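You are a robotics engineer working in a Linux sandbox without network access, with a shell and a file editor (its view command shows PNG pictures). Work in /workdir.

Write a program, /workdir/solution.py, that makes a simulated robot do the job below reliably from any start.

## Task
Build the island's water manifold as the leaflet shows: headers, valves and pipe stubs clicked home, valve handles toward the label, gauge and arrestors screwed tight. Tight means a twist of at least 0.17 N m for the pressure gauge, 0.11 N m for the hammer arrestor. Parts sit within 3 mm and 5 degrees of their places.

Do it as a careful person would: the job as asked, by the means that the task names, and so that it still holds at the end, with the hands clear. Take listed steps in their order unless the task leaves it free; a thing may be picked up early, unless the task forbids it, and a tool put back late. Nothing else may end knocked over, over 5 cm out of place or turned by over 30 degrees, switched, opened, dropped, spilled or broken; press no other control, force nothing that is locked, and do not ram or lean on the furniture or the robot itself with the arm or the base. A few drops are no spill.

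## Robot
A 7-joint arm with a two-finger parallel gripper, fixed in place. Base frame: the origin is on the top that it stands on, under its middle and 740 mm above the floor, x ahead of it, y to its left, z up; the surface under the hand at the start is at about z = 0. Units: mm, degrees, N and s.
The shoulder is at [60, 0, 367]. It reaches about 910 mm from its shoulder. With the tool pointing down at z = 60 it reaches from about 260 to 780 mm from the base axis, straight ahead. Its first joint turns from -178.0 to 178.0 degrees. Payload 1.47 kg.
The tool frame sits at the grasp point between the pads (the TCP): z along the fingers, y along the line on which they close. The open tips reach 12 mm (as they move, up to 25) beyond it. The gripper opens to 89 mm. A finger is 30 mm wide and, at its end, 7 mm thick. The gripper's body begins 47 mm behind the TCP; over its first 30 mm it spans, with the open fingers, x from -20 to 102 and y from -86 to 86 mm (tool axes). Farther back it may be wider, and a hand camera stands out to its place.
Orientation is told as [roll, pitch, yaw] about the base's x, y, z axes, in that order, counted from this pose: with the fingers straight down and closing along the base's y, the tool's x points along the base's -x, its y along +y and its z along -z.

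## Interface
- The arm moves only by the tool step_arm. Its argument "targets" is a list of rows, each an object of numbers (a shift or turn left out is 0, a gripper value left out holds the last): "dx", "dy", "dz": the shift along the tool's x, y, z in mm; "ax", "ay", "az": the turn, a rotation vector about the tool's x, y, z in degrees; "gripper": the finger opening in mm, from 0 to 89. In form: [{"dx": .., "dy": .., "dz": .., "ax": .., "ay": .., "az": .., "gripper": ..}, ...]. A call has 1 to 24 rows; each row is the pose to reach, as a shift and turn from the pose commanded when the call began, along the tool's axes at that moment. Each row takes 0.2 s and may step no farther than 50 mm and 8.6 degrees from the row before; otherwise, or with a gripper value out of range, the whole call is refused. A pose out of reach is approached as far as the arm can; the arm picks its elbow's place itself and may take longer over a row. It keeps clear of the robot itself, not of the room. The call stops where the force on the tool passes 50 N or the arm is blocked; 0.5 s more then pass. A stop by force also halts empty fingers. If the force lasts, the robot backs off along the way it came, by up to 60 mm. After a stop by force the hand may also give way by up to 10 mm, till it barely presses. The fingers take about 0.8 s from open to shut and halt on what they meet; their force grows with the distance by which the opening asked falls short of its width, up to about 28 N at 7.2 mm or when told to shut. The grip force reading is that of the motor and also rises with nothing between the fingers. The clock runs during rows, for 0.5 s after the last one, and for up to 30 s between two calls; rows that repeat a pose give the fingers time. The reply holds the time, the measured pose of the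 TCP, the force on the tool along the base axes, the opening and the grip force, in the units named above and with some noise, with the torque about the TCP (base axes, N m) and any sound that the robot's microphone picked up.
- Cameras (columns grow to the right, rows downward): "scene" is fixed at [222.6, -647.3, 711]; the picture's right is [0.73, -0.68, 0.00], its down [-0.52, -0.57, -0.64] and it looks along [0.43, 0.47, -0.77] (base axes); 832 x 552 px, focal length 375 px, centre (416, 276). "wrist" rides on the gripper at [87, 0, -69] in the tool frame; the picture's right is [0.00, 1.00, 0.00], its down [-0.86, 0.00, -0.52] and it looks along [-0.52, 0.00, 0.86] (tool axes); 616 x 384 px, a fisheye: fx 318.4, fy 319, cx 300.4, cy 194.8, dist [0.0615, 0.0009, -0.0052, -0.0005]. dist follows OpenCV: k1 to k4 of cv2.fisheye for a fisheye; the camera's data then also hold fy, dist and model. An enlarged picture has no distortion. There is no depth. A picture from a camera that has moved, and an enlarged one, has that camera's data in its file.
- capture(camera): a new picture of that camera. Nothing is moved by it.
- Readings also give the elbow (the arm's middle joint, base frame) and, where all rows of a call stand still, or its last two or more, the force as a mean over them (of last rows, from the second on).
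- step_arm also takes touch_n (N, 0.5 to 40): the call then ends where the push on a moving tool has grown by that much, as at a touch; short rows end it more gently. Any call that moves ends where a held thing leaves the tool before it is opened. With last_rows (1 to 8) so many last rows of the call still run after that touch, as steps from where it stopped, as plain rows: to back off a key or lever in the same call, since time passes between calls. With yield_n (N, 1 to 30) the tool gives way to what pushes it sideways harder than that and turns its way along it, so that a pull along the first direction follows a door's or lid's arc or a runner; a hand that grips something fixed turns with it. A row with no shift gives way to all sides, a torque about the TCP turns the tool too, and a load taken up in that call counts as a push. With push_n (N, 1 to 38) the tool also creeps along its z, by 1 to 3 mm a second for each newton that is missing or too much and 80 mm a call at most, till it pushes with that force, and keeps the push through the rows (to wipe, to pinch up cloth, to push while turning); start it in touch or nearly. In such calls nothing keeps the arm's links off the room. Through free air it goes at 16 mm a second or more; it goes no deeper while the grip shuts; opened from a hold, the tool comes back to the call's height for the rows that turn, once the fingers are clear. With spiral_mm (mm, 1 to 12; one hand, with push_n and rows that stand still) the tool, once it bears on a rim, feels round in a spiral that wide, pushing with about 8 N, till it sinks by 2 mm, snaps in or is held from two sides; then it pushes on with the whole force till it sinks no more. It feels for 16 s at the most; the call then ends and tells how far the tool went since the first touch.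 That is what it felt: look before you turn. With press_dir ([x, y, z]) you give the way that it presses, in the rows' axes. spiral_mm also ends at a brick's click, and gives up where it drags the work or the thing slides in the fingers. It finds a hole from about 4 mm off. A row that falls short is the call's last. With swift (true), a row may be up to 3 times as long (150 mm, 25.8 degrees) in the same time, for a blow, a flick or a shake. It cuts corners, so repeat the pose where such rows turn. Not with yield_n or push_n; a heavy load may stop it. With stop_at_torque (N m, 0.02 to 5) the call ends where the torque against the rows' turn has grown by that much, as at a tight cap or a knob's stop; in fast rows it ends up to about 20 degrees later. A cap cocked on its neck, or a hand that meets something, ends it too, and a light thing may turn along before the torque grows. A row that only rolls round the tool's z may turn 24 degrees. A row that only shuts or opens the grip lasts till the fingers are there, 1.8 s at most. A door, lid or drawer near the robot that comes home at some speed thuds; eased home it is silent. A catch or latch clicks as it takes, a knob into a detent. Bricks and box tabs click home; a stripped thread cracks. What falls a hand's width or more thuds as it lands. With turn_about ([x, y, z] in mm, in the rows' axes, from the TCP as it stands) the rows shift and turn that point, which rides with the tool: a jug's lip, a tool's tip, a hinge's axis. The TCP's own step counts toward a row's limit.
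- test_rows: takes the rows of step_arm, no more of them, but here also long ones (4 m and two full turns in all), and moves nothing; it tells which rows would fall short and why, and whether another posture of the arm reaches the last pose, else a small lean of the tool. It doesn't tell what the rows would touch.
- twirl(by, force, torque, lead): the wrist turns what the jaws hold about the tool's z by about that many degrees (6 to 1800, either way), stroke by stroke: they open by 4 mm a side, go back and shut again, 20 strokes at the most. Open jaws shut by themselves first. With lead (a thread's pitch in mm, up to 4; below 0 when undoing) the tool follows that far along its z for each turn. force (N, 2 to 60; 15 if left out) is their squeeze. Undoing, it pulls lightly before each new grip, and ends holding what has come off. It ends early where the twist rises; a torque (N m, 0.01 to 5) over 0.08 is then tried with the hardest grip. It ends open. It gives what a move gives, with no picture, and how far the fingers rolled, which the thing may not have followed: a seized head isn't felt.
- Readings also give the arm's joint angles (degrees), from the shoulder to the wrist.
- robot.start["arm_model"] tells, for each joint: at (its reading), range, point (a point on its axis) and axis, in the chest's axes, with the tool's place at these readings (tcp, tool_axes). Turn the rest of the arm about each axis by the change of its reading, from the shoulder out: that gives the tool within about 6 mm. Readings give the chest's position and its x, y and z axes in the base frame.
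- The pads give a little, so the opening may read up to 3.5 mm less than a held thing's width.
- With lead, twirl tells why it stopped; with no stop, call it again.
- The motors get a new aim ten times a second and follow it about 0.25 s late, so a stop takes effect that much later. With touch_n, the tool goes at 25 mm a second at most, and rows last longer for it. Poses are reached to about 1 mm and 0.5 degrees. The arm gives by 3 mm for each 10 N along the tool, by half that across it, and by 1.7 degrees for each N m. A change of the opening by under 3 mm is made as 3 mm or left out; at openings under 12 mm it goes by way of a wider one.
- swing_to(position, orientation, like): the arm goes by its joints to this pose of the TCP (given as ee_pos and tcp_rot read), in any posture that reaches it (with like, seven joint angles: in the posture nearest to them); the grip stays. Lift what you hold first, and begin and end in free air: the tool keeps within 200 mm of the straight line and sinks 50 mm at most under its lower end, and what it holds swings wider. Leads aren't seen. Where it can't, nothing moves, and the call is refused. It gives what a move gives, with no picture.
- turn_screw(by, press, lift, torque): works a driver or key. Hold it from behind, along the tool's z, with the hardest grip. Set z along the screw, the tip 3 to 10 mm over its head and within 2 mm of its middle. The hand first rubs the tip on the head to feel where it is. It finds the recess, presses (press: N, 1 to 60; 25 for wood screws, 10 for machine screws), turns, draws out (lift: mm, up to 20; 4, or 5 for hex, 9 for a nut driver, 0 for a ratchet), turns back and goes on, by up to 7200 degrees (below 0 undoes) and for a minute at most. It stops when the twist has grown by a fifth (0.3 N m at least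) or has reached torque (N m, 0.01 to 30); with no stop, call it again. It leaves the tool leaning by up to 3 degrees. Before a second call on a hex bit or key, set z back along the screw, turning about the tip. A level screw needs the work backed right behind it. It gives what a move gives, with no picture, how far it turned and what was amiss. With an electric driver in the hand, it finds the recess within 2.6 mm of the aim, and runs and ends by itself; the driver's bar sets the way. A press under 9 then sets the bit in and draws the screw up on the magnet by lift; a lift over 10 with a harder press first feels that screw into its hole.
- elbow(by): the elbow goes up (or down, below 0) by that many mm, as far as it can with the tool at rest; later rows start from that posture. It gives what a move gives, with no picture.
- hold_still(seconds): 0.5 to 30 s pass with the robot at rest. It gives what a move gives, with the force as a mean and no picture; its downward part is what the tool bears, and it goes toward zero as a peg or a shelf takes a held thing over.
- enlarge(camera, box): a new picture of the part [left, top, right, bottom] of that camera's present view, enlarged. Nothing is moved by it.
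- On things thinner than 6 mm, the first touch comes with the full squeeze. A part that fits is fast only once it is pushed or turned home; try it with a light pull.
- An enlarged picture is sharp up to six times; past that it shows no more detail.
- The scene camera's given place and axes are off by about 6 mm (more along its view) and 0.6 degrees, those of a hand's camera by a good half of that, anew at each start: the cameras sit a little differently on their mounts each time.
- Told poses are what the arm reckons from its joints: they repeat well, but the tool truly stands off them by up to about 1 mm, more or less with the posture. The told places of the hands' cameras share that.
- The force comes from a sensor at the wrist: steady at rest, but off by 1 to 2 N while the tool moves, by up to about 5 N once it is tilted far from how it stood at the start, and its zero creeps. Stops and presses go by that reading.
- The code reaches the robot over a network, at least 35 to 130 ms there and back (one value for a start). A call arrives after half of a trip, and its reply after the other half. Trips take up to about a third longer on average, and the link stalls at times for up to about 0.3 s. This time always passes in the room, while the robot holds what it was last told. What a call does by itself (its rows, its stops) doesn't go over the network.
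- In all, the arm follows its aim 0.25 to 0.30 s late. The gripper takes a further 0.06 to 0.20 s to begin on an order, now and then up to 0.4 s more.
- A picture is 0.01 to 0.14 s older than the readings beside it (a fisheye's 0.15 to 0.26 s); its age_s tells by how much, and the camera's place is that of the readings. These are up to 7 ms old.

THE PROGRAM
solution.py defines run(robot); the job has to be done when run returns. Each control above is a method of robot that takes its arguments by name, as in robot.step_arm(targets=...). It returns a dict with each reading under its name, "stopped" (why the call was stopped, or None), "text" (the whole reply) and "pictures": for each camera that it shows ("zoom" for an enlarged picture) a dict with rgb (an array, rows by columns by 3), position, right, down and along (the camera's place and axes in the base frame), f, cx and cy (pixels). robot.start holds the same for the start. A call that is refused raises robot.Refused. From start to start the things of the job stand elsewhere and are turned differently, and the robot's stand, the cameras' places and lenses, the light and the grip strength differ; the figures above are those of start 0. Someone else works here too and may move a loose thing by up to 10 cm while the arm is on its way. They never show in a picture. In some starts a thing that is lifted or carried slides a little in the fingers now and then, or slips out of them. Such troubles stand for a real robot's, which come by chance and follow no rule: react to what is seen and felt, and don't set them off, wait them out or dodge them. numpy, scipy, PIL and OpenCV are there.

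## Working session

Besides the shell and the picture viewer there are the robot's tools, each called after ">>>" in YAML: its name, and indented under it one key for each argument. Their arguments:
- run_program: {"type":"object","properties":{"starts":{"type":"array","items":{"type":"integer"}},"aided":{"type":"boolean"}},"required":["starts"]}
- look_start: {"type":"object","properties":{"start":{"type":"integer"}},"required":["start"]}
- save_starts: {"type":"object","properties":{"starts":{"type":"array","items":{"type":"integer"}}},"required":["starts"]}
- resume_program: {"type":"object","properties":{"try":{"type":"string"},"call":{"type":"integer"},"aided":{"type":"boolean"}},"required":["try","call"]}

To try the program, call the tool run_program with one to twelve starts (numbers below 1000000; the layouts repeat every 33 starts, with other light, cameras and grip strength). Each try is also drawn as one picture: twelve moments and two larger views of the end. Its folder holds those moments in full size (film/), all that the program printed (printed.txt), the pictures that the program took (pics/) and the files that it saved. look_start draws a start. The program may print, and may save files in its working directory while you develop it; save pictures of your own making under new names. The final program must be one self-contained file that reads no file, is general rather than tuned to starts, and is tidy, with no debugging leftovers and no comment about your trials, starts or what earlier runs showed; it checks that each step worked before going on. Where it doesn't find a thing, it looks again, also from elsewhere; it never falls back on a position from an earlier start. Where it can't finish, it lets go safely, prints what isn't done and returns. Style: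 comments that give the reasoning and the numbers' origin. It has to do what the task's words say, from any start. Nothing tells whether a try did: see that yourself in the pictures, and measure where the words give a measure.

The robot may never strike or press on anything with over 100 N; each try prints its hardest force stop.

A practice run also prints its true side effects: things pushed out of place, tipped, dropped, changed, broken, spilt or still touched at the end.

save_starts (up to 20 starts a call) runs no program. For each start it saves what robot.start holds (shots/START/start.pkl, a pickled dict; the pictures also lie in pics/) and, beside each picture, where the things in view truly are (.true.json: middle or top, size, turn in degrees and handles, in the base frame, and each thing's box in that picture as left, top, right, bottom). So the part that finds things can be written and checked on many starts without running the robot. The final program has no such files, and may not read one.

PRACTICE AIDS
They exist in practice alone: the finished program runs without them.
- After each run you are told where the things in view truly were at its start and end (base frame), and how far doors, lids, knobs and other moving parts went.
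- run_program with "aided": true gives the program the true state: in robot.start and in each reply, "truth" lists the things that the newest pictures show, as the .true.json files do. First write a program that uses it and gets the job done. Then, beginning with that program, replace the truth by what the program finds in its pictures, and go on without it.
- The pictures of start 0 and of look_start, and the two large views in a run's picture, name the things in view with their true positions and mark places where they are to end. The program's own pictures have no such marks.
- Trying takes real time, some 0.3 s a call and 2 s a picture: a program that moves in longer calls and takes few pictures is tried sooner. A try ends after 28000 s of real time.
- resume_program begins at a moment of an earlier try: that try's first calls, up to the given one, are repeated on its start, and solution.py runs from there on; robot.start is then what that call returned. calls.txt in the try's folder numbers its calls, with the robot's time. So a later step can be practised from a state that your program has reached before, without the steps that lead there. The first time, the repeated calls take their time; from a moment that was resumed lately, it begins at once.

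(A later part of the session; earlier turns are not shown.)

```bash
cd /workdir && cat src/35_search.py
```

```text
# ---------------------------------------------------------------------------------------------
# Finding things
# ---------------------------------------------------------------------------------------------

PAIRS = 64
BENCH = (680, 500)  # what lies farther than this from the board's middle is off the bench
# Support and likeness add up to 1.3 or more for a thing in plain view, and under 1 for look-alikes.
SURE, LIKELY = 1.25, 1.05


@functools.cache
def probes(kind, rest, lean):
    """Pairs of points, one on a material and one just off it, as a slanting look would see them.

    lean is the look's slope in quarters. Returns the materials' numbers and points in the kind's
    own frame: first all inner ones, then all outer ones.
    """
    look = inverse(kind.rests[rest]) @ frame((0, 0, 0), (lean[0] / 4, lean[1] / 4, -1), X)
    corners = carry(inverse(look), kind.corners)
    gap = max(3.5, kind.radius / 18)
    step = np.sqrt(np.ptp(corners[:, 0]) * np.ptp(corners[:, 1])) / 40
    low, high = corners.min(0) - gap - 3 * step, corners.max(0) + gap + 3 * step
    grid = np.stack(np.meshgrid(np.arange(low[0], high[0], step), np.arange(low[1], high[1], step),
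                                [low[2]], indexing="ij"), -1)[:, :, 0]
    depth, piece = first_hit([(kind.solids, inverse(look))], grid.reshape(-1, 3), Z[None])
    seen = np.array([solid.colour for solid in kind.solids] + [""])[piece].reshape(grid.shape[:2])
    groups = []
    for number, material in enumerate(MATERIALS):
        if (seen == material).sum() < 6:
            continue
        inset, nearest = distance_transform_edt(seen == material, return_indices=True)
        inner = np.argwhere((inset >= min(gap / 2 / step + 0.5, 0.7 * inset.max()))
                            & (inset <= 2 * gap / step))
        rim = nearest[:, inner[:, 0], inner[:, 1]].T
        outer = np.rint(rim + unit(rim - inner) * (gap / step - 0.5)).astype(int)
        keep = seen[tuple(outer.T)] != material
        level = depth.reshape(seen.shape)[tuple(inner.T)][:, None] * Z
        groups.append(np.column_stack([np.full(len(inner), number), grid[tuple(inner.T)] + level,
                                       grid[tuple(outer.T)] + level])[keep])
    # Small patches tell much for their size, so each material counts by the root of its area.
    shares = np.concatenate([np.full(len(group), max(1, len(group)) ** -0.5) for group in groups])
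    chosen = np.vstack(groups)[np.random.default_rng(0).choice(len(shares), PAIRS, p=shares / shares.sum())]
    return np.tile(chosen[:, 0].astype(int), 2), carry(look, np.vstack([chosen[:, 1:4], chosen[:, 4:]]))


def probe_pixels(view, kind, T):
    """The materials and pixels of the probes for a thing at this pose."""
    rest = int(np.argmax([R[2, :3] @ T[2, :3] for R in kind.rests]))
    ray = kind.rests[rest][:3, :3] @ T[:3, :3].T @ (T[:3, 3] - view.eye)
    lean = np.clip(np.rint(4 * ray[:2] / max(-ray[2], 1)), -6, 6)
    materials, points = probes(kind, rest, tuple(lean))
    return materials, view.pixels(carry(T, points))


def contrasts(maps, materials, pixels):
    """For each pair: how much more the inner pixel shows the material. NaN where one is hidden."""
    at = np.clip(np.rint(pixels).astype(int), 0, np.array(maps.shape[:0:-1]) - 1)
    values = maps[materials, at[..., 1], at[..., 0]]
    return np.clip(values[..., :PAIRS] - values[..., PAIRS:], 0, 1)


def likeness(views, kind, T):
    """How well (0 to 1) the views show the thing there, and how much of it the best one takes in."""
    totals, weights, best = np.zeros(len(MATERIALS)), np.full(len(MATERIALS), 1e-9), 0.0
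    for view in views:
        materials, pixels = probe_pixels(view, kind, T)
        values = contrasts(view.maps, materials, pixels)
        seen = np.isfinite(values)
        nearness = (400 / np.linalg.norm(T[:3, 3] - view.eye)) ** 4
        np.add.at(totals, materials[:PAIRS][seen], nearness * values[seen])
        np.add.at(weights, materials[:PAIRS][seen], nearness)
        best = max(best, seen.mean())
    # A look-alike mostly lacks one of the materials, so the weakest of the main ones counts extra.
    weakest = (totals / weights)[weights > 0.12 * weights.sum()].min()
    return 0.7 * totals.sum() / weights.sum() + 0.3 * weakest, best


def sweep(view, kind, rest, level, free):
    """Tries a resting thing at all free pixels and turns. Returns the best (score, pose) pairs."""
    R = kind.rests[rest]
    above = carry(R, kind.solids[0].middle) + 400 * Z
    key = kind.solids[first_hit([(kind.solids, R)], above, -Z[None])[1][0]]
    key = kind.solids[0] if key.colour == "plain" else key
    anchor = carry(R, key.middle)
    size = kind.radius * view.focal[0] / view.eye[2]  # in pixels
    stride = max(2, int(size / 28))
    shown = view.maps[MATERIALS.index(key.colour)]
    shown = np.nan_to_num(shown, nan=np.nanmedian(shown))
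    if key.colour in ("white", "black"):
        shown = shown - cv2.blur(shown, (int(4 * size),) * 2)
    free = free & (cv2.dilate(shown, np.ones((5, 5))) > 0.4)  # spread over glare and print
    seeds = np.argwhere(free[::stride, ::stride])[:, ::-1] * stride
    step = np.clip(500 / kind.radius, 4, 12)
    yaws = [0] if kind.round and abs(R[2, 2]) > 0.99 else np.arange(0, 360, step)
    turned = [turn(Z, yaw) @ shifted(R, -anchor) for yaw in yaws]
    tiles = seeds // (20 * min(stride, 3)) @ [1, 1000]
    found = []
    for tile in np.unique(tiles):
        own = seeds[tiles == tile]
        place = view.on_level(own.mean(0), level + anchor[2])
        materials, pixels = zip(*[probe_pixels(view, kind, shifted(T, place)) for T in turned])
        values = contrasts(view.maps, np.array(materials), pixels + (own - own.mean(0))[:, None, None])
        scores = np.nan_to_num(values, nan=0.2).mean(-1)
        places = view.on_level(own, level + anchor[2])
        for _ in range(2):
            seed, yaw = np.unravel_index(scores.argmax(), scores.shape)
            found.append((scores[seed, yaw], shifted(turned[yaw], places[seed])))
            scores[np.linalg.norm(places - places[seed], axis=1) < 20] = 0
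    return [entry for entry in found if entry[0] > 0.27]


def resting_freedoms(kind, T, slack=1.0):
    """A thing slides and turns freely on its surface; slack lets it lean or lie higher."""
    middle = T[:3, 3]
    lean = slack * 60 / kind.radius
    freedoms = [(X, None, 10), (Y, None, 10), (Z, None, slack * 40 / kind.radius), (Z, middle, 10),
                (X, middle, lean), (Y, middle, lean)]
    return freedoms + ([(T[:3, 2], middle, 8 * slack)] if kind.name == "valve" else [])


class Thing:
    """A thing that has been seen. Once built in, it is no longer free to be anywhere else."""

    def __init__(self, kind, T, built=False):
        self.kind, self.pose, self.built = kind, T, built
        self.clicked, self.presses, self.mishaps = False, 0, 0

    @property
    def body(self):
        return self.kind.solids, self.pose

    @property
    def place(self):
        return self.pose[:3, 3]

    @property
    def points(self):
        return carry(self.pose, self.kind.points)

    def gap(self, points):
        """How far each point lies outside the thing."""
        own = carry(inverse(self.pose), points)
        return np.min([solid.outside(own) for solid in self.kind.solids], axis=0)


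def neighbours(things, kind, T):
    """The bodies that are near enough to hide a part of a thing at this pose."""
    return [thing.body for thing in things
            if np.linalg.norm(thing.place - T[:3, 3]) < thing.kind.radius + kind.radius + 60
            or thing.kind is LEAFLET]


def overlap(one, other):
    """Whether a piece of one lies in the other. Stubs do stand in their holder."""
    cores = carry(one.pose, [solid.middle for solid in one.kind.solids])
    return other.gap(cores).min() < 1 and (one.kind.name, other.kind) != ("stub", PIPE_HOLDER)


def alike(kind, A, B):
    """Whether two poses show the same thing lying the same way."""
    here, there = (carry(T, [solid.middle for solid in kind.solids]) for T in (A, B))
    apart = np.linalg.norm(here[:, None] - there, axis=2).min(1).max()
    return apart < max(10, kind.radius / 8) and abs(abs(A[2, 2]) - abs(B[2, 2])) < 0.3


def best_views(views, kind, T, count):
    def worth(view):
        return likeness([view], kind, T)[1] ** 2 * view.focal[0] / np.linalg.norm(T[:3, 3] - view.eye)
    return sorted(views, key=worth, reverse=True)[:count]


def possible(kind, T, known):
    """Whether a thing can lie there: on the bench, and a stub at its holder's height only in that holder."""
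    def own(other_kind):
        return [np.abs(carry(inverse(thing.pose), T[:3, 3])[:2]) for thing in known if thing.kind is other_kind]

    raised = kind.name == "stub" and abs(T[2, 3] - kind.rests[0][2, 3]) < 4
    return (all((place < BENCH).all() for place in own(BOARD))
            and all((place < (125, 25)).all() for place in own(PIPE_HOLDER) if raised))


def locate(views, kind, known, wanted, least=LIKELY, phantoms=()):
    """Finds up to so many more things of this kind. The views have the known ones struck out.

    Phantoms are things that a close look has not borne out; a find like them counts for less.
    """
    boards = [thing for thing in known if thing.kind is BOARD]
    checked = []

    def check(rests):
        candidates = []
        if kind is LEAFLET and boards:
            # It is too large and too printed for the sweep to be sure of; it faces the work.
            candidates = [(1, boards[0].pose @ pose((x, y, -BOARD_TOP)) @ turn(Z, yaw)) for x, y, yaw in
                          itertools.product(range(-120, 121, 20), range(150, 311, 20), range(-20, 21, 4))]
        for view in views:
            on_board = view.covered([board.body for board in boards])
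            for rest in rests:
                candidates += sweep(view, kind, rest, 0, view.unexplained & ~on_board)
                candidates += sweep(view, kind, rest, BOARD_TOP, view.unexplained & on_board)
        candidates = [entry for entry in candidates if possible(kind, entry[1], known)]
        candidates.sort(key=lambda entry: -entry[0] - likeness(views, kind, entry[1])[0])
        tried = []
        for _, T in candidates:
            if any(overlap(Thing(kind, T), thing) for thing in known) or any(alike(kind, T, old) for old in tried):
                continue
            fitted, met = fit(best_views(views, kind, T, 3), kind.solids, T, resting_freedoms(kind, T),
                              max(6, kind.radius / 12), neighbours(known, kind, T))
            tried.append(T)
            doubt = 0.12 * sum(phantom.kind is kind and alike(kind, fitted, phantom.pose) for phantom in phantoms)
            checked.append((met + likeness(views, kind, fitted)[0] - doubt, Thing(kind, fitted)))
            note(kind, "candidate", fitted[:3, 3], fitted[:3, 2], round(met, 2), round(checked[-1][0] - met, 2))  #DBG
            if len(tried) >= (wanted + 2 if len(best(SURE)) == wanted else 3 * wanted + 6):
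                break

    def best(least):
        chosen = []
        for merit, thing in sorted(checked, key=lambda entry: -entry[0]):
            if merit > least and not any(overlap(thing, other) for other in chosen):
                chosen.append(thing)
        return chosen[:wanted]

    check(range(kind.usual))
    if len(best(LIKELY)) < wanted and len(kind.rests) > kind.usual:
        check(range(kind.usual, len(kind.rests)))
    found = best(least)
    for view in views:
        view.strike_out(found)
    return found


def in_view(view, thing, others):
    """The share of a thing that a view takes in, with nothing else in front of it."""
    points = thing.points[::len(thing.kind.points) // 80]
    depths = np.linalg.norm(points - view.eye, axis=1)
    nearer = first_hit(others + view.hiders, view.eye, unit(points - view.eye))[0] < depths - 2
    return (view.shows(view.pixels(points)) & ~nearer).mean()


def at_rest(kind, T, level):
    """The pose nearest to T in which the thing rests on a surface at this height."""
    def unlike(rest):
        tipped = abs(rest[2, 2] - T[2, 2]) if kind.round else angle_between(rest[2, :3], T[2, :3]) / 57
        return tipped + abs(level + rest[2, 3] - T[2, 3]) / 100

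    rest = min(kind.rests + [rest @ END_OVER_END for rest in kind.rests if kind.two_ended], key=unlike)
    lengthwise = 2 if abs(rest[2, 2]) < 0.9 else 0
    yaw = azimuth(T[:3, lengthwise]) - azimuth(rest[:3, lengthwise])
    return pose((*T[:2, 3], level)) @ turn(Z, yaw) @ rest


def rim_length(views, solids, T, others, lenient=False):
    """How much of the outline the views show. Unlike the share, it doesn't favour a pose that hides much."""
    return sum(Outline(view, solids, T, others, lenient).search(1.5).matched(T) for view in views)


def seek_handle(views, kind, T, freedoms, others):
    """A valve's pose, with the handle sought by itself: it is small beside the body, and may point anywhere."""
    body, handle = kind.solids[:3], kind.solids[3:]
    T = fit(views, body, T, freedoms, 6, others + [(handle, T)])[0]
    spins = range(0, 360, 5 if abs(T[2, 2]) > 0.9 else 180)
    poses = [T @ turn(Z, spin) if abs(T[2, 2]) > 0.9 else turn(Z, spin, T[:3, 3]) @ T for spin in spins]
    lengths = [rim_length(views, handle, turned, others + [(body, T)], True) for turned in poses]
    # Where the handle is hidden, chance decides; so it takes a clear gain to overrule what was thought.
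    return poses[np.argmax(lengths) if max(lengths) > 1.1 * lengths[0] + 8 else 0]


def refit(views, thing, others, level):
    """A loose thing's pose and support: resting on this level, unless it clearly leans on something."""
    kind, start = thing.kind, thing.pose
    if kind.name == "valve":
        start = seek_handle(views, kind, start, resting_freedoms(kind, start, 0.5), others)
    T = at_rest(kind, start, level)
    flat, flat_met = fit(views, kind.solids, T, resting_freedoms(kind, T, 0.5), 7, others)
    if flat_met > 0.62 and abs(T[2, 3] - thing.place[2]) < 3:
        return flat, flat_met
    tipped, met = fit(views, kind.solids, start, resting_freedoms(kind, start, 4), 7, others)
    above_bench = carry(tipped, kind.corners)[:, 2].min() > level - 2
    return (tipped, met) if above_bench and met > flat_met + 0.15 else (flat, flat_met)


def refit_built(views, kind, T, others):
    """The pose and support of a part that should be at T, in its seat."""
    middle = T[:3, 3]
    freedoms = [(X, None, 2), (Y, None, 2), (Z, None, 2), (X, middle, 1), (Y, middle, 1), (Z, middle, 0.3)]
    if kind.name == "header":
        # One that has missed its clips lies on their lips, somewhat along them.
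        starts = [T @ pose(shift) for shift in ((0, 0, 0), (-7, 0, 6), (7, 0, 6))]
        return max((fit(views, kind.solids, start, freedoms, 6, others) for start in starts), key=lambda entry: entry[1])
    if kind.name != "valve":
        return fit(views, kind.solids, T, freedoms, 6, others)
    T = seek_handle(views, kind, T, freedoms, others)
    others = others + [(kind.solids[:3], T)]
    freedoms = [(T[:3, 2], T[:3, 3], 5), (X, None, 1), (Y, None, 1), (Z, None, 1)]
    T = fit(views, kind.solids[3:], T, freedoms, 2.5, others, True)[0]
    # The handle's bar is the proof, as a stub may hide the body. In full view it has some 40 points.
    return T, support([Outline(view, kind.solids[4:], T, others).search(1.5) for view in views], T, 35)


def refit_held(views, kind, T, width, others):
    """The pose of a part in the fingers that should be at T, or None if it can't be made out.

    Between the pads it can slide, tip about the closing line, and roll about its own axis. The
    first view is the wrist's, which looks along the plane of these moves and hardly sees depth.
    """
    across, closing, along = views[0].carrier[:3, :3].T
    pads = carry(views[0].carrier, Z * (fingertip(width) - 8))
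    lengthwise = 0 if kind.name == "header" else 2

    def attempt(start, slack):
        freedoms = [(across, None, slack), (along, None, slack), (closing, None, 0.5),
                    (closing, pads, 1.5 * slack), (across, pads, 0.3), (along, pads, 0.3)]
        rolling = [] if kind.round else [(start[:3, lengthwise], start[:3, 3], slack)]
        fitted, share = fit(views, kind.solids, start, freedoms + rolling, 2.5 * slack, others, True)
        return rim_length(views, kind.solids, fitted, others, True), share, fitted

    length, share, fitted = attempt(T, 1)
    note("  hold", kind, "still", length, share, off(T, fitted))  #DBG
    if share < 0.72:
        ahead, aside = T[:3, lengthwise], np.cross(closing, T[:3, lengthwise])
        starts = [turn(closing, tip, pads) @ shifted(T, ahead * slide)
                  for tip, slide in itertools.product((0, -12, 12, -26, 26), (0, -8, 8))]
        starts += [shifted(T, np.array([ahead, aside]).T @ heading(bearing)[:2] * slide)
                   for slide, step in ((7, 60), (14, 45)) for bearing in range(90, 450, step)]
        slid = max((attempt(start, 3) for start in starts), key=lambda entry: entry[0])
        note("  hold", kind, "slid", *slid[:2], off(T, slid[2]))  #DBG
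        # The freer fit always gains a little by chance; a true slide gains half as much again.
        if slid[0] > 1.2 * length + 15:
            length, share, fitted = attempt(slid[2], 2)
    if share < 0.33:
        return None
    # The pictures and the plan of the grasp are each good to about 0.7 mm.
    moved = np.linalg.norm(carry(fitted, kind.corners) - carry(T, kind.corners), axis=1).mean()
    return blend(T, fitted, 0.5 + 0.5 * ramp(moved, 1.5, 3.5))


def bench_grey(pictures):
    """The camera's colour cast, from the grey bench that fills most of the pictures' middles."""
    rgb = np.vstack([cv2.blur(np.float32(rgb), (5, 5))[60:-60:4, 120:-120:4].reshape(-1, 3)
                     for rgb in pictures])
    rgb = rgb[(rgb.min(1) > 35) & (rgb.max(1) < 235)]
    tints = rgb / rgb.mean(1, keepdims=True)
    grey = np.ones(3)
    for spread in (0.4, 0.25, 0.15, 0.1):
        grey = np.median(tints[np.ptp(tints / grey, axis=1) < spread], axis=0)
    return grey
```

```bash
cd /workdir && cat src/70_bench.py
```

```text
# ---------------------------------------------------------------------------------------------
# Keeping track of the things on the bench, and moving them
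# ---------------------------------------------------------------------------------------------

CONFIRMED = 0.5  # the share of its outline that has to show where a thing is thought to be
OVER_ALL = 300  # the leaflet, the tallest thing, is 265 mm high
# Six looks from 520 mm cover the bench; in the board's frame.
SURVEY = [(-400, -110), (-400, 230), (0, 230), (400, 230), (400, -110), (0, 0)]


class Bench:
    """What is known of the bench, and the handling of its parts."""

    def __init__(self, robot):
        self.arm = Arm(robot)
        self.things = []
        self.held, self.hold = None, None  # the part in the fingers, and its pose in the tool's frame
        self.traces = []  # the places at which things were lost from sight
        self.phantoms = []  # and those things
        self.scene_usable = True

    @property
    def board(self):
        return self.things[0].pose

    def others(self, thing):
        return [other for other in self.things if other is not thing]

    def space(self, without=None):
        """The obstacles. Till the leaflet has been found, the arm stays above its height."""
        seen = any(thing.kind is LEAFLET for thing in self.things)
        return Space(self.others(without or self.held), 0 if seen else OVER_ALL)

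    def missing(self, kind):
        return kind.count - sum(thing.kind is kind for thing in self.things)

    def travel(self, joints):
        load = carry(self.hold, self.held.kind.points[::4]) if self.held else np.zeros((0, 3))
        route = self.space().route(self.arm.joints, joints, self.arm.width, load)
        if route is None:
            raise Setback("no clear way for the arm")
        self.arm.follow(route, self.held is not None)

    def go_and_look(self, point, distance, radius=None, **wishes):
        """A view of a point from above; of all round it, unless a radius is given."""
        if self.arm.width < 85:
            self.arm.grip(89)
        space = self.space()
        for further in (0, 70, 150):
            joints = space.lookout(point, distance + further, self.arm.joints, **wishes)
            if joints is not None:
                self.travel(joints)
                return self.arm.look(point, radius) if radius else self.arm.look()
        raise Setback("no place to look from")

    # ----- finding things -----

    def survey(self):
        """Finds the board, calibrates the camera on it, and finds all the rest."""
        arm, views, self.things = self.arm, [], []
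        arm.shift(Z * max(0, OVER_ALL + 60 - arm.tool[2, 3]))
        arm.raise_elbow()
        for bearing in (0, -35, 35):
            views.append(self.go_and_look(heading(bearing) * 340, 520, roll=bearing - 90))
            views = self.balanced(arm.wrist, views)
            self.things = locate(views, BOARD, [], 1)
            if self.things:
                break
        else:
            raise Setback("the board is nowhere to be seen")
        # With the hand this high, the fixed camera has a free view of the board.
        afar = [arm.look_from_afar(carry(self.board, X * x), radius) for x, radius in ((0, 380), (-100, 150), (100, 150))]
        views = self.balanced(arm.wrist, views + list(self.views_of_bench(SURVEY[:-1])))
        self.adjust_wrist_camera(views)
        for view in views:
            view.strike_out(self.things)
        self.add_missing(views)
        # Only close views from several sides tell the camera's place from its turn.
        along = azimuth(self.board[:3, 0])
        close = [self.go_and_look(self.board[:3, 3], 260, 200, bearing=along + side, roll=along + roll)
                 for side, roll in ((0, 90), (90, 0), (180, 270), (90, 180))]
        self.adjust_wrist_camera(views + close)
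        self.review(views + close, self.things)
        self.adjust_scene_camera(self.balanced(arm.scene, afar))
        self.restock(KINDS)
        note("board", self.board[:3, 3], azimuth(self.board[:3, 0]), "grey", (arm.wrist.grey * 100).round(), (arm.scene.grey * 100).round())  #DBG
        pickle.dump([(KINDS.index(t.kind), t.pose) for t in self.things], open("things.pkl", "wb"))  #DBG

    def views_of_bench(self, places):
        places = [carry(self.board, (*place, -BOARD_TOP)) for place in places]
        if np.linalg.norm(places[-1] - self.arm.tool[:3, 3]) < np.linalg.norm(places[0] - self.arm.tool[:3, 3]):
            places.reverse()
        for place in places:
            with contextlib.suppress(Setback):  # the other looks overlap this one
                yield self.go_and_look(place, 520, roll=azimuth(place - SHOULDER) - 90)

    @staticmethod
    def balanced(camera, views):
        """The same views with the colour cast that they show taken out."""
        camera.grey = bench_grey([view.picture["rgb"] for view in views[:1 if camera.name == "scene" else None]])
        out = [camera.view(view.picture, view.carrier, view.hiders) for view in views]  #DBG
        for a, b in zip(out, views): a.state = b.state  #DBG
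        return out  #DBG
        return [camera.view(view.picture, view.carrier, view.hiders) for view in views]

    def adjust_wrist_camera(self, views):
        """Its seat is off by some 3.5 mm and 0.35 degrees; the bench is level and near z = 0."""
        board = self.things[0]
        level = frame((*board.place[:2], BOARD_TOP), Z, board.pose[:3, 0])
        board.pose, self.arm.wrist.mount, met = calibrate(
            views, level, [thing.body for thing in self.others(board)], (3.5, 0.35), (10, 10, 0.3, 3))
        note("calibrated", met, self.arm.wrist.mount[:3, 3], rotation_vector(self.arm.wrist.mount) * 10, board.place)  #DBG
        board.built = True
        if met < CONFIRMED:
            raise Setback("the board does not show clearly")

    def adjust_scene_camera(self, views):
        """Its seat is off by some 6 mm and 0.6 degrees; the board's place is known by now."""
        others = [thing.body for thing in self.things[1:]]
        _, self.arm.scene.mount, met = calibrate(views, self.board, others, (8, 0.6), [0.01] * 4)
        note("scene", met, self.arm.scene.mount[:3, 3], rotation_vector(self.arm.scene.mount) * 10)  #DBG
        record("scene", self.arm, views, BOARD, self.board, others, self.board, met)  #DBG
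        self.scene_usable = met > CONFIRMED

    def add_missing(self, views, least=LIKELY):
        for kind in KINDS:
            if self.missing(kind):
                found = locate(views, kind, self.things, self.missing(kind), least, self.phantoms)
                note("found", kind, len(found), "of", self.missing(kind), *[t.place.round() for t in found])  #DBG
                self.things += found

    def level(self, thing):
        """The height of what lies under a loose thing: the board or the bench."""
        return BOARD_TOP if (np.abs(carry(inverse(self.board), thing.place)[:2]) < (180, 108)).all() else 0

    def confirm(self, views, thing):
        """Refines a loose thing's pose. False if it should show in the views but doesn't, None if hidden."""
        others = neighbours(self.others(thing), thing.kind, thing.pose)
        shares = [in_view(view, thing, others) for view in views]
        ranked = sorted(zip(shares, views), key=lambda entry: np.linalg.norm(entry[1].eye - thing.place) / (entry[0] + 0.01))
        useful = [view for share, view in ranked if share > 0.35][:3]
        if not useful:
            return None
        T, met = refit(useful, thing, others, self.level(thing))
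        note("  confirm", thing.kind, thing.place, met, max(shares), off(thing.pose, T), to="fits.txt")  #DBG
        record("confirm", self.arm, useful, thing.kind, thing.pose, others, T, met)  #DBG
        # The gauge's dark case hardly shows on a dark bench. Where a thing is gone, 0.2 shows at most.
        if met >= (0.35 if thing.kind is GAUGE else CONFIRMED):
            thing.pose = T
            return True
        return False if max(shares) > 0.6 else None

    def forget(self, thing):
        note("lost sight of", thing.kind, thing.place)  #DBG
        self.things.remove(thing)
        self.phantoms.append(thing)
        self.traces.append(thing.place * (1, 1, 0))

    def review(self, views, things):
        """Brings these things up to date, and forgets those that are no longer where they were."""
        for thing in [thing for thing in things if not thing.built]:
            if self.confirm(views, thing) is False and thing.kind is not LEAFLET:
                self.forget(thing)

    def restock(self, kinds):
        """Looks for things of these kinds that are missing: where they were lost, then all over."""
        def looks():
            while self.traces:
                place = self.traces.pop()
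                yield self.go_and_look(place, 380)
                yield self.go_and_look(place, 300, bearing=azimuth(place - SHOULDER) + 100)
            yield from self.views_of_bench(SURVEY)

        views, more = [], looks()
        while any(self.missing(kind) for kind in kinds):
            view = next(more, None)
            if view is None:
                # What is left may lie in shadow: take a poorer match, to be checked from close by.
                self.add_missing(views, 0.9)
                break
            self.review([view], [thing for thing in self.things if np.linalg.norm(thing.place - view.eye) < 560])
            view.strike_out(self.things)
            views.append(view)
            self.add_missing(views[-2:])
        self.traces.clear()

    def inspect(self, thing):
        """Looks over a part and its surroundings. Returns the view."""
        view = self.go_and_look(thing.place, 180 + thing.kind.radius)
        self.review([view], [other for other in self.things
                             if np.linalg.norm(other.place - thing.place) < 140 + other.kind.radius + thing.kind.radius])
        if self.traces:
            raise Setback("something is no longer where it was")
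        return view

    # ----- taking and setting down -----

    def pick(self, thing, grasp, stance, overview):
        """Takes a part and lifts it clear."""
        arm, planned = self.arm, thing.pose
        self.travel(stance.joints)
        arm.grip(max(stance.opening, 50))  # the camera looks through between the fingers
        view = arm.look(thing.place, thing.kind.radius + 25)
        if self.confirm([view], thing) is False:
            self.forget(thing)
            raise Setback(f"the {thing.kind} is no longer where it was")
        alone = thing.pose
        if np.linalg.norm(alone[:3, 3] - planned[:3, 3]) < 3:
            self.confirm([view, overview], thing)
        note("  pick", thing.kind, thing.place, "alone", off(planned, alone), "both", off(planned, thing.pose))  #DBG
        # The plan moves with the part over the bench, but keeps its height and its slant.
        lengthwise = 2 if abs(planned[2, 2]) < 0.9 else 0
        yaw = 0 if thing.kind.round and lengthwise == 0 else (
            azimuth(thing.pose[:3, lengthwise]) - azimuth(planned[:3, lengthwise]) + 180) % 360 - 180
        shift = (thing.place - planned[:3, 3]) * (1, 1, 0)
        if np.linalg.norm(shift) > 5 or abs(yaw) > 6:
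            raise Setback(f"the {thing.kind} has shifted")
        thing.pose = pose(shift) @ turn(Z, yaw, planned[:3, 3]) @ planned
        T = thing.pose @ grasp.pose
        exit_shifts = self.space(thing).way_out(thing, T, grasp.width)
        if exit_shifts is None:
            raise Setback(f"the {thing.kind} is stuck under the robot's plate")
        arm.grip(stance.opening)
        arm.settle(shifted(T, stance.way * 32))
        arm.move(T, 2.5, touch_n=5)
        if arm.miss(T) > 3:
            raise Setback(f"the fingers met something on their way to the {thing.kind}")
        aim = carry(inverse(arm.tool), T[:3, 3])
        arm.grip(0)
        note("  gripped", arm.width, "of", grasp.width, "aim", aim, "F", arm.force, "tilt", angle_between(T[:3, 2], -Z), "open", stance.opening)  #DBG
        if not grasp.width - 4 < arm.width < grasp.width + 2:
            arm.grip(stance.opening)
            raise Setback(f"the fingers did not close on the {thing.kind}")
        # Closing has drawn the part into the middle between the fingers.
        self.held, self.hold = thing, pose(aim * (1, 0, 1)) @ inverse(grasp.pose)
        for shift in exit_shifts:
            arm.move(shifted(T, shift), 4, touch_n=15)
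        arm.move(shifted(T, sum(exit_shifts[-1:]) + Z * 30), 5, touch_n=20)
        if arm.stopped and arm.width > 9:
            arm.move(T, 3, touch_n=5)
            self.let_go(stance)
            raise Setback(f"the {thing.kind} does not come free")
        self.still_held()
        arm.move(shifted(T, sum(exit_shifts[-1:]) * (1 - Z) + stance.way * LIFT), 20)

    def still_held(self):
        if self.arm.width < 9:
            raise Setback("the part slipped out of the fingers")

    def sight(self, base, point):
        """How far a fixed thing lies off its supposed place near this point, as the hand now sees it.

        The arm's reckoning is off by up to 1 mm, and differently in each posture.
        """
        self.held.pose = self.arm.tool @ self.hold
        view = self.arm.look(point, np.clip(0.6 * base.kind.radius, 45, 200))
        others = neighbours(self.others(base), base.kind, base.pose)
        fitted, met = fit([view], base.kind.solids, base.pose, [(X, None, 1.2), (Y, None, 1.2), (Z, None, 0.3)], 4, others)
        note("  sight", base.kind, met, off(base.pose, fitted))  #DBG
        record("sight", self.arm, [view], base.kind, base.pose, others, fitted, met)  #DBG
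        return (fitted - base.pose)[:3, 3] * (met > CONFIRMED)

    def check_hold(self, drift, over_board):
        """Measures how the part sits in the fingers, in which it may have slid or tipped."""
        self.still_held()
        arm, kind = self.arm, self.held.kind
        middle = carry(arm.tool, self.hold[:3, 3])
        views = [arm.look(middle, min(kind.radius + 12, 110))]
        _N[1] = _N[2]  #DBG
        if self.scene_usable and over_board:  # it was calibrated there, and is 5 mm off elsewhere
            views.append(arm.look_from_afar(middle, kind.radius + 20))
            views[1].pose = shifted(views[1].pose, drift)
        _N[2] = (_N[1] or []) + (_N[2] or []); _N[3] = drift  #DBG
        T = arm.tool @ self.hold
        others = neighbours(self.others(self.held), kind, T)
        fitted = refit_held(views, kind, T, arm.width, others)
        record("hold", arm, views, kind, T, others, fitted, 0)  #DBG
        if fitted is None:
            raise Setback(f"the {kind} can't be made out in the fingers")
        self.hold = inverse(arm.tool) @ fitted

    def bring(self, goals, height, base):
        """Carries the held part to this height over the best goal, which lies on the base, if any.

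        Returns that goal, the stance, and the pose of the tool that takes the part there.
        """
        width, drift = self.arm.width, np.zeros(3)
        for looked in (False, True):
            self.still_held()
            put = self.space().put(Grasp(inverse(self.hold), round(width), 0), goals, self.arm.joints)
            if put is None:
                raise Setback(f"the {self.held.kind} can't be put there as it is held")
            _, goal, stance = put
            if self.arm.miss(stance.above) > 60 + LIFT * looked:
                self.travel(stance.joints)
                looked = False
            if not looked:
                self.arm.settle(shifted(stance.tool, Z * height))
                if base:
                    drift = self.sight(base, goal[:3, 3] - Z * (30 + 20 * (base.kind.name == "valve")))
                self.check_hold(drift, base is not None)
            # The goal stays unless the part has slid so far that another is better.
            goals = [(cost - 2 * (T is goal), T) for cost, T in goals]
        return goal, stance, shifted(goal, drift) @ inverse(self.hold)

    def let_go(self, stance):
        """Opens the fingers and draws the hand back."""
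        self.held.pose = self.arm.tool @ self.hold
        self.held = None
        self.arm.grip(stance.opening)
        self.arm.shift(stance.way * 20, 4, touch_n=12)
        self.arm.shift(stance.way * (LIFT - 20), 15, touch_n=12)

    def set_down(self, goals):
        """Sets the held part down on the bench, gently, at one of these goals."""
        thing = self.held
        # If it has slid in the grip, the fingers may reach the bench first; it then drops the last bit.
        goals = [(cost + drop / 2, shifted(T, Z * drop)) for cost, T in goals for drop in (0, 3, 9)]
        goal, stance, T = self.bring(goals, 35, None)
        self.arm.settle(shifted(T, Z * 20))
        self.arm.move(shifted(T, -Z * 1.5), 2, touch_n=4)
        note("  set down", thing.kind, goal[:3, 3], "short by", self.arm.tool[2, 3] - T[2, 3], self.arm.force)  #DBG
        self.let_go(stance)
        thing.pose = at_rest(thing.kind, thing.pose, 0)

    def recover(self):
        """After a setback: frees the hand of what it holds, and gets it clear."""
        arm = self.arm
        if self.held and arm.width < 9:
            self.held.pose = arm.tool @ self.hold
            self.forget(self.held)
            self.held = None
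        if self.held:
            try:
                arm.shift(Z * 40, 5, touch_n=15)
                space = self.space()
                self.set_down([(0, T) for spot in space.free_spots(arm.tool[:3, 3]) for T in space.perches(self.held.kind, spot)])
            except Setback as setback:
                note("  recover:", setback)  #DBG
                if arm.width > 9:
                    arm.shift(-Z * arm.tool[2, 3], 3, touch_n=4)
                    arm.grip(arm.width + 10)
                self.held.pose = arm.tool @ self.hold
                self.forget(self.held)
                self.held = None
        if arm.tool[2, 3] < 200:
            arm.shift(unit(Z - arm.tool[:3, 1] * arm.tool[2, 1]) * min(LIFT, 200 - arm.tool[2, 3]), 6, touch_n=15)
```

```bash
cd /workdir && cat src/50_planning.py
```

```text
# ---------------------------------------------------------------------------------------------
# Planning
# ---------------------------------------------------------------------------------------------

LIFT = 70  # straight moves to and from a thing are this long
SIDE_LIMIT = 700  # the bench ends 600 mm each side of the board; a wall and a next bench follow
DEAD_END = 20  # a cost above that of any transfer that leads to the goal
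STAND_POINTS = np.vstack([solid.surface(9) for solid in STAND])
# The arm as balls: (frame of forward(), centre, radius).
ARM_BALLS = [(1, (0, 0, 0), 72), (1, (-70, 0, 70), 60), (1, (-77, 0, 150), 55), (1, (-77, 0, 230), 55),
             (2, (0, 0, 0), 62), (2, (-76, 0, 0), 58), (2, (-76, 0, 45), 46)]
# The two ends of the shoulder's housing, and how near to them the robot lets the last five balls come.
HOUSING, HOUSING_ROOM = np.array([(0, 80, 0), (0, -65, 0)]), np.array([128, 128, 128, 82, 82])


@functools.cache
def hand_points(width, coarse=False):
    """Points on the fingers, and on the rest of the hand, in the tool frame."""
    shapes = finger_shapes(width)
    return (np.vstack([solid.surface(9 if coarse else 3) for solid in shapes[:4]]),
            np.vstack([solid.surface(18 if coarse else 9) for solid in shapes[4:] + HAND_BODY]))


@functools.cache
def own_tree(kind):
    return cKDTree(kind.points)


def leaves_room(thing, stance):
    """Whether the hand is clear of the thing's other parts, at this stance and on its way there."""
    for out in (0, 10, 20, 30, 40):
        own = inverse(thing.pose) @ shifted(stance.tool, stance.way * out)
        for points, room in zip(hand_points(stance.opening), (1.5, 5)):
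            if own_tree(thing.kind).query(carry(own, points), distance_upper_bound=room)[0].min() < room:
                return False
    return True


class Stance:
    """A pose of the tool at a thing, with the opening, the way out and the posture at its end."""

    def __init__(self, tool, opening, way, joints, cost):
        self.tool, self.opening, self.way, self.joints, self.cost = tool, opening, way, joints, cost

    @property
    def above(self):
        return shifted(self.tool, self.way * LIFT)


class Space:
    """What the robot has to keep clear of: the things, its own stand, the bench and the sides."""

    def __init__(self, things, floor=0):
        self.things, self.floor = things, floor
        self.board = next((thing.pose for thing in things if thing.kind is BOARD), None)
        self.tree = cKDTree(np.vstack([STAND_POINTS] + [thing.points for thing in things]))
        self.known = {}

    def gaps(self, points, limit):
        """Each point's distance from all but the bench, up to the limit."""
        gaps = np.minimum(self.tree.query(points, distance_upper_bound=limit)[0], limit)
        if self.board is not None:
            gaps = np.minimum(gaps, SIDE_LIMIT - np.abs((points - self.board[:3, 3]) @ self.board[:3, 0]))
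        return gaps

    def arm_gaps(self, joints, held):
        """For rows of joint angles: the arm's distance from all else, and from these points of the hand."""
        frames = forward(joints)
        centres = np.stack([frames[k, :, :3, :3] @ centre + frames[k, :, :3, 3] for k, centre, _ in ARM_BALLS], 1)
        radii = np.array([radius for _, _, radius in ARM_BALLS])
        gaps = (np.minimum(self.gaps(centres, 130), centres[..., 2] - self.floor) - radii).min(1)
        upper_arm = SHOULDER + np.linspace(0, 1, 5)[:, None] * (frames[1, :, None, :3, 3] - SHOULDER)
        links = np.concatenate([upper_arm, centres[:, 1:4]], 1) - frames[0, :, None, :3, 3]
        own = cKDTree(held).query(links @ frames[0, :, :3, :3])[0].min(1) - 58
        ends = SHOULDER + HOUSING @ about(2, -np.radians(np.atleast_2d(joints)[:, 0]))
        housing = np.linalg.norm(centres[:, None, 2:] - ends[:, :, None], axis=3) - HOUSING_ROOM
        return np.min([gaps, own, housing.min((1, 2))], axis=0)

    def efforts(self, joints, width):
        """For rows of joint angles: the cost of their strain and of lack of room; inf if they won't do."""
        gaps = self.arm_gaps(joints, hand_points(width, True)[1]) if len(joints) else np.zeros(0)
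        return np.where(allowed(joints) & (gaps > 5), strain(joints) + 2 * ramp(gaps, 30, 5) ** 2, np.inf)

    def way_in(self, options, efforts, above, width):
        """Of postures at a thing, the cheapest that follows on from one at the pose above. Its cost and that one."""
        higher = postures(above) if np.isfinite(efforts).any() else []
        if len(higher):
            apart = np.abs(higher[:, None] - options).max(2)
            costs = np.maximum(self.efforts(higher, width), efforts[apart.argmin(1)]) + apart.min(1) / 100
            costs[apart.min(1) > 45] = np.inf
            return costs.min(), higher[costs.argmin()]
        return np.inf, None

    def hand_cost(self, T, width, way):
        """0 where the hand has ample room all the way out from this pose, inf where it has none."""
        fingers, body = (carry(T, points) for points in hand_points(width))
        if fingers[:, 2].min() < 1.2 or body[:, 2].min() < 6:
            return np.inf
        finger_gap, body_gap = 4.5, 16
        for out in (0, 12, 30, 50, LIFT):
            finger_gap = min(finger_gap, self.gaps(fingers + out * way, finger_gap).min())
            body_gap = min(body_gap, self.gaps(body + out * way, body_gap).min())
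            if finger_gap < 1.5 or body_gap < 5:
                return np.inf
        return 2 * ramp(finger_gap, 4.5, 1.5) ** 2 + 2 * ramp(body_gap, 16, 5) ** 2

    def stance(self, T, width):
        """How the hand can close on, or let go of, something this wide at T; None if it can't."""
        key = (width, T.round(1).tobytes())
            self.known[key] = None
            way = unit(Z - T[:3, 1] * T[2, 1])  # as near to straight up as the fingers allow
            tight, wide = round(width + 6), round(width + 11)
            # Wide fingers forgive more, but only the tight ones show that nothing else lies between.
            if self.hand_cost(T, tight, way) < np.inf:
                cost, opening = min((self.hand_cost(T, wide, way), wide), (self.hand_cost(T, tight, way), tight))
                options = postures(T)
                effort, joints = self.way_in(options, self.efforts(options, opening), shifted(T, way * LIFT), opening)
                if effort < np.inf:
                    self.known[key] = Stance(T, opening, way, joints, cost + effort)

    def put(self, grasp, goals, joints=None):
        """The best (cost, goal, stance) for a thing in this grasp, of (cost, pose) goals; or None."""
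        best = None
        for cost, goal in sorted(goals, key=lambda entry: entry[0]):
            if best and cost >= best[0] - 0.3:
                break
            T = goal @ grasp.pose
            stance = self.stance(T, grasp.width) if T[2, 2] < -0.25 else None
            if stance:
                # Turning the wrist over needs a high, wide swing, which is best done empty-handed.
                swing = 0 if joints is None else np.abs(stance.joints - joints)[2:6].max() / 120
                if not best or cost + stance.cost + swing < best[0]:
                    best = (cost + stance.cost + swing, goal, stance)
        return best

    def transfer(self, thing, goals, first=False):
        """The best (cost, grasp, stance, goal) that takes a thing to a goal in one go, or None."""
        best = None
        for grasp in grasps(thing):
            if best and (first or grasp.cost > best[0] - 0.5):
                break
            if not any((goal @ grasp.pose)[2, 2] < -0.25 for _, goal in goals):
                continue
            pick = self.stance(thing.pose @ grasp.pose, grasp.width)
            if pick and (not best or grasp.cost + pick.cost < best[0] - 0.3) and leaves_room(thing, pick):
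                put = self.put(grasp, goals, pick.joints)
                if put and (not best or grasp.cost + pick.cost + put[0] < best[0]):
                    best = (grasp.cost + pick.cost + put[0], grasp, pick, put[1])
        return best

    def pressing(self, point, opening, tilts, mishaps):
        """The stance for the fingertips on a point, at one of these (tilt, cost) pairs; or None."""
        best, stir = (np.inf, None), np.random.default_rng(mishaps)
        for tilt, cost in tilts:
            for side, roll in itertools.product(range(0, 360 if tilt else 1, 60), range(0, 360, 30)):
                tip = pose(point) @ turn(heading(side), tilt) @ frame((0, 0, 0), -Z, heading(roll))
                own = cost + min(mishaps, 2) * 2 * stir.random()
                stance = self.stance(tip @ pose(-Z * fingertip(opening)), opening - 6) if own < best[0] else None
                if stance and own + stance.cost < best[0]:
                    best = (own + stance.cost, stance)
        return best[1]

    def stroke(self, T, width):
        """For screwing in what the tool holds at T: (start pose, posture above it, angle) or None."""
        opening = round(width + 10)
        turned = {spin: T @ turn(Z, spin) for spin in range(0, 360, 15)}
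        costs = {spin: self.hand_cost(turned[spin], opening, Z) for spin in turned}
        best = None
        for first, angle in itertools.product(turned, (150, 120, 90, 60, 30)):
            cost = max(costs[(first + spin) % 360] for spin in range(0, angle + 1, 15)) + (150 - angle) / 40
            if cost >= (best[0] if best else np.inf):
                continue
            options = postures(turned[first])
            efforts = np.max([self.efforts(options + np.eye(7)[6] * angle * share, opening)
                              for share in (0, 0.5, 1)], axis=0)
            effort, above = self.way_in(options, efforts, shifted(turned[first], Z * 45), opening)
            if cost + effort < (best[0] if best else np.inf):
                best = (cost + effort, turned[first], above, angle)
        return best and best[1:]

    def swivel(self, thing, angle):
        """For turning a built-in valve about z by a grip on its cuff: the stance, or None."""
        best = (np.inf, None)
        for grasp in grasps(thing):
            if grasp.cost > best[0] - 0.5:
                break
            stances = []
            for spin in np.linspace(0, angle, int(abs(angle) / 8) + 2):
                stances.append(self.stance(turn(Z, spin, thing.place) @ thing.pose @ grasp.pose, grasp.width))
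                if not stances[-1] or np.abs(stances[-1].joints - stances[0].joints).max() > 60 + abs(angle):
                    break
            else:
                cost = grasp.cost + max(stance.cost for stance in stances)
                if cost < best[0] and leaves_room(thing, stances[0]):
                    best = (cost, stances[0])
        return best[1]

    def free_spots(self, near):
        """The six best places on the bench to set something down: roomy, in easy reach, near."""
        grid = np.stack(np.meshgrid(np.arange(-470, 471, 30), np.arange(-240, 301, 30), [0]), -1)
        spots = carry(self.board, grid.reshape(-1, 3)) * (1, 1, 0)
        room = cKDTree(self.tree.data[:, :2]).query(spots[:, :2])[0]
        reach = np.linalg.norm((spots - SHOULDER)[:, :2], axis=1)
        worth = (np.minimum(room, 160) - np.maximum(np.abs(reach - 440) - 100, 0)
                 - 0.05 * np.linalg.norm(spots - near, axis=1))
        chosen = []
        for _ in range(6):
            chosen.append(spots[worth.argmax()])
            worth[np.linalg.norm(spots - chosen[-1], axis=1) < 110] = -np.inf
        return chosen

    def perches(self, kind, spot):
        """The poses in which a thing has room to be set down at a spot."""
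        poses = [pose(spot) @ turn(Z, yaw) @ rest for rest in kind.perches for yaw in range(0, 360, 30)]
        return [T for T in poses if self.gaps(carry(T, kind.points), 25).min() == 25]

    def layover(self, thing, goals):
        """The best transfer to a spot on the bench, from which the thing can go on to the goals.

        Returns it with the (cost, pose) pairs of that spot, or None. Where no spot leads on, the
        cost is over DEAD_END and the choice is left to chance: another one may lead on from there.
        """
        kind, best, stir = thing.kind, None, np.random.default_rng(thing.mishaps)
        for spot in self.free_spots(thing.place):
            places = []
            for T in self.perches(kind, spot):
                onward = self.transfer(Thing(kind, T), goals, first=True) if goals else (0,)
                places.append((onward[0] if onward else DEAD_END + 5 * stir.random(), T))
                if onward and kind.name == "header" and T[2, 2] > 0.9:
                    # Let go short of upright, it drops onto its feet; it would stay leaning at 37 degrees.
                    places += [(onward[0] + abs(lean) / 20, pose(spot) @ kind.resting(pose(rotation=T[:3, :3]) @ turn(X, lean)))
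                               for lean in (-22, -14, 14, 22)]
            plan = self.transfer(thing, places)
            if plan and (not best or plan[0] < best[0][0]):
                best = plan, places
            if best and best[0][0] < 7:
                break
        return best

    def way_out(self, thing, tool, width):
        """The shifts that bring a held thing out from under the plate, if it lies there."""
        points = thing.points

        def roofed(shift, heights):
            return any(PLATE.outside(points + shift + Z * height).min() < 3 for height in heights)

        if not roofed(0, range(0, 105, 15)):
            return []
        hand = carry(tool, np.vstack(hand_points(round(width), True)))
        options = []
        for lift, length, bearing in itertools.product((26, 12, 2), (25, 50, 90, 140), range(0, 360, 30)):
            slide = Z * lift + heading(bearing) * length
            if roofed(0, [lift]) or roofed(slide - heading(bearing) * 8, range(0, 105, 15)):
                continue
            path = [slide - heading(bearing) * length * share for share in (0.7, 0.35, 0)]
            if min(self.gaps(hand + shift, 5).min() for shift in path) == 5 and len(postures(shifted(tool, slide))):
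                brushed = sum((self.gaps(points + shift, 3) < 3).sum() for shift in path)
                options.append((length + 5 * brushed - lift, lift, tuple(slide)))
        return [Z * min(options)[1], np.array(min(options)[2])] if options else None

    def route(self, start, end, width, load):
        """Joint angles to pass through from start to end, with these points of a held thing."""
        held = np.vstack(hand_points(round(width), True) + (load,))

        def gaps(joints):
            tools = forward(joints)[0]
            points = held @ tools[:, :3, :3].transpose(0, 2, 1) + tools[:, None, :3, 3]
            hand = np.minimum(self.gaps(points, 40), points[..., 2] - self.floor).min(1)
            return np.minimum(hand, self.arm_gaps(joints, held) + 15)

        @functools.cache
        def risk(a, b):
            steps = np.linspace(a, b, int(np.abs(np.subtract(a, b)).max() / 3) + 2)
            room = gaps(steps)
            return 60 * (ramp(room, 40, 10) ** 2).sum() if room.min() > least else np.inf

        def ways_up(joints):
            """From a posture: as it is, or straight up; and from there with the elbow drawn high."""
            ways = [[joints]]
            for height in (70, 150, 240):
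                above = nearest_posture(shifted(forward(joints)[0, 0], Z * height), ways[-1][-1], 20)
                if above is not None:
                    above[1] = max(above[1], -32)
                    ways += [ways[-1] + [above]] if allowed(above[None])[0] else []
            for way, share in itertools.product(ways[::2], (0.4, 1)):
                high = way[-1].copy()
                high[[1, 3]] += share * ((np.clip(high[1], -30, -15), 105) - high[[1, 3]])
                high[5] -= (high - way[-1])[[1, 3]].sum() * np.cos(np.radians(high[4]))
                ways += [way + [high]] if allowed(high[None])[0] else []
            return ways

        def length(path):
            return np.abs(np.diff(path, axis=0)).max(1).sum() + 20 * len(path)

        least = min(12, gaps(np.array([start, end])).min() - 3)
        best, chosen = np.inf, None
        for path in sorted((out + back[::-1] for out in ways_up(start) for back in ways_up(end)), key=length):
            if length(path) > best:
                break
            cost = length(path) + sum(risk(tuple(a), tuple(b)) for a, b in itertools.pairwise(path))
            if cost < best:
                best, chosen = cost, path[1:]
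        return chosen

    def lookout(self, point, distance, joints, bearing=None, roll=None):
        """A posture from which the wrist camera sees the point: from above, or from this bearing."""
        hiders = [(STAND, np.eye(4))] + [thing.body for thing in self.things if thing.kind is LEAFLET]
        options = []
        for slant, side in [(0, 0)] + list(itertools.product((18, 35), range(0, 360, 45))):
            back = Z * np.cos(np.radians(slant)) + heading(side) * np.sin(np.radians(slant))
            wanted = Z if bearing is None else unit(Z + 0.55 * heading(bearing))
            eye = point + back * distance
            if first_hit(hiders, eye, -back[None])[0][0] < distance - 20:
                continue
            for turned in range(0, 360, 45):
                T = frame(eye, -back, heading(turned)) @ inverse(CAMERA)
                found = postures(T, np.arange(-168.0, 169, 4))
                if len(found):
                    costs = strain(found) + np.abs(found - joints).max(1) / 150
                    twist = 0 if roll is None else angle_between(heading(turned), heading(roll)) / 30
                    options.append((costs.min() + angle_between(back, wanted) / 12 + twist, found[costs.argmin()]))
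        hand = np.vstack(hand_points(89, True))
        for _, option in sorted(options, key=lambda entry: entry[0]):
            points = carry(forward(option)[0, 0], hand)
            if min(self.gaps(points, 30).min(), points[:, 2].min() - self.floor, self.arm_gaps(option, hand)[0] + 10) > 25:
                return option
        return None
```

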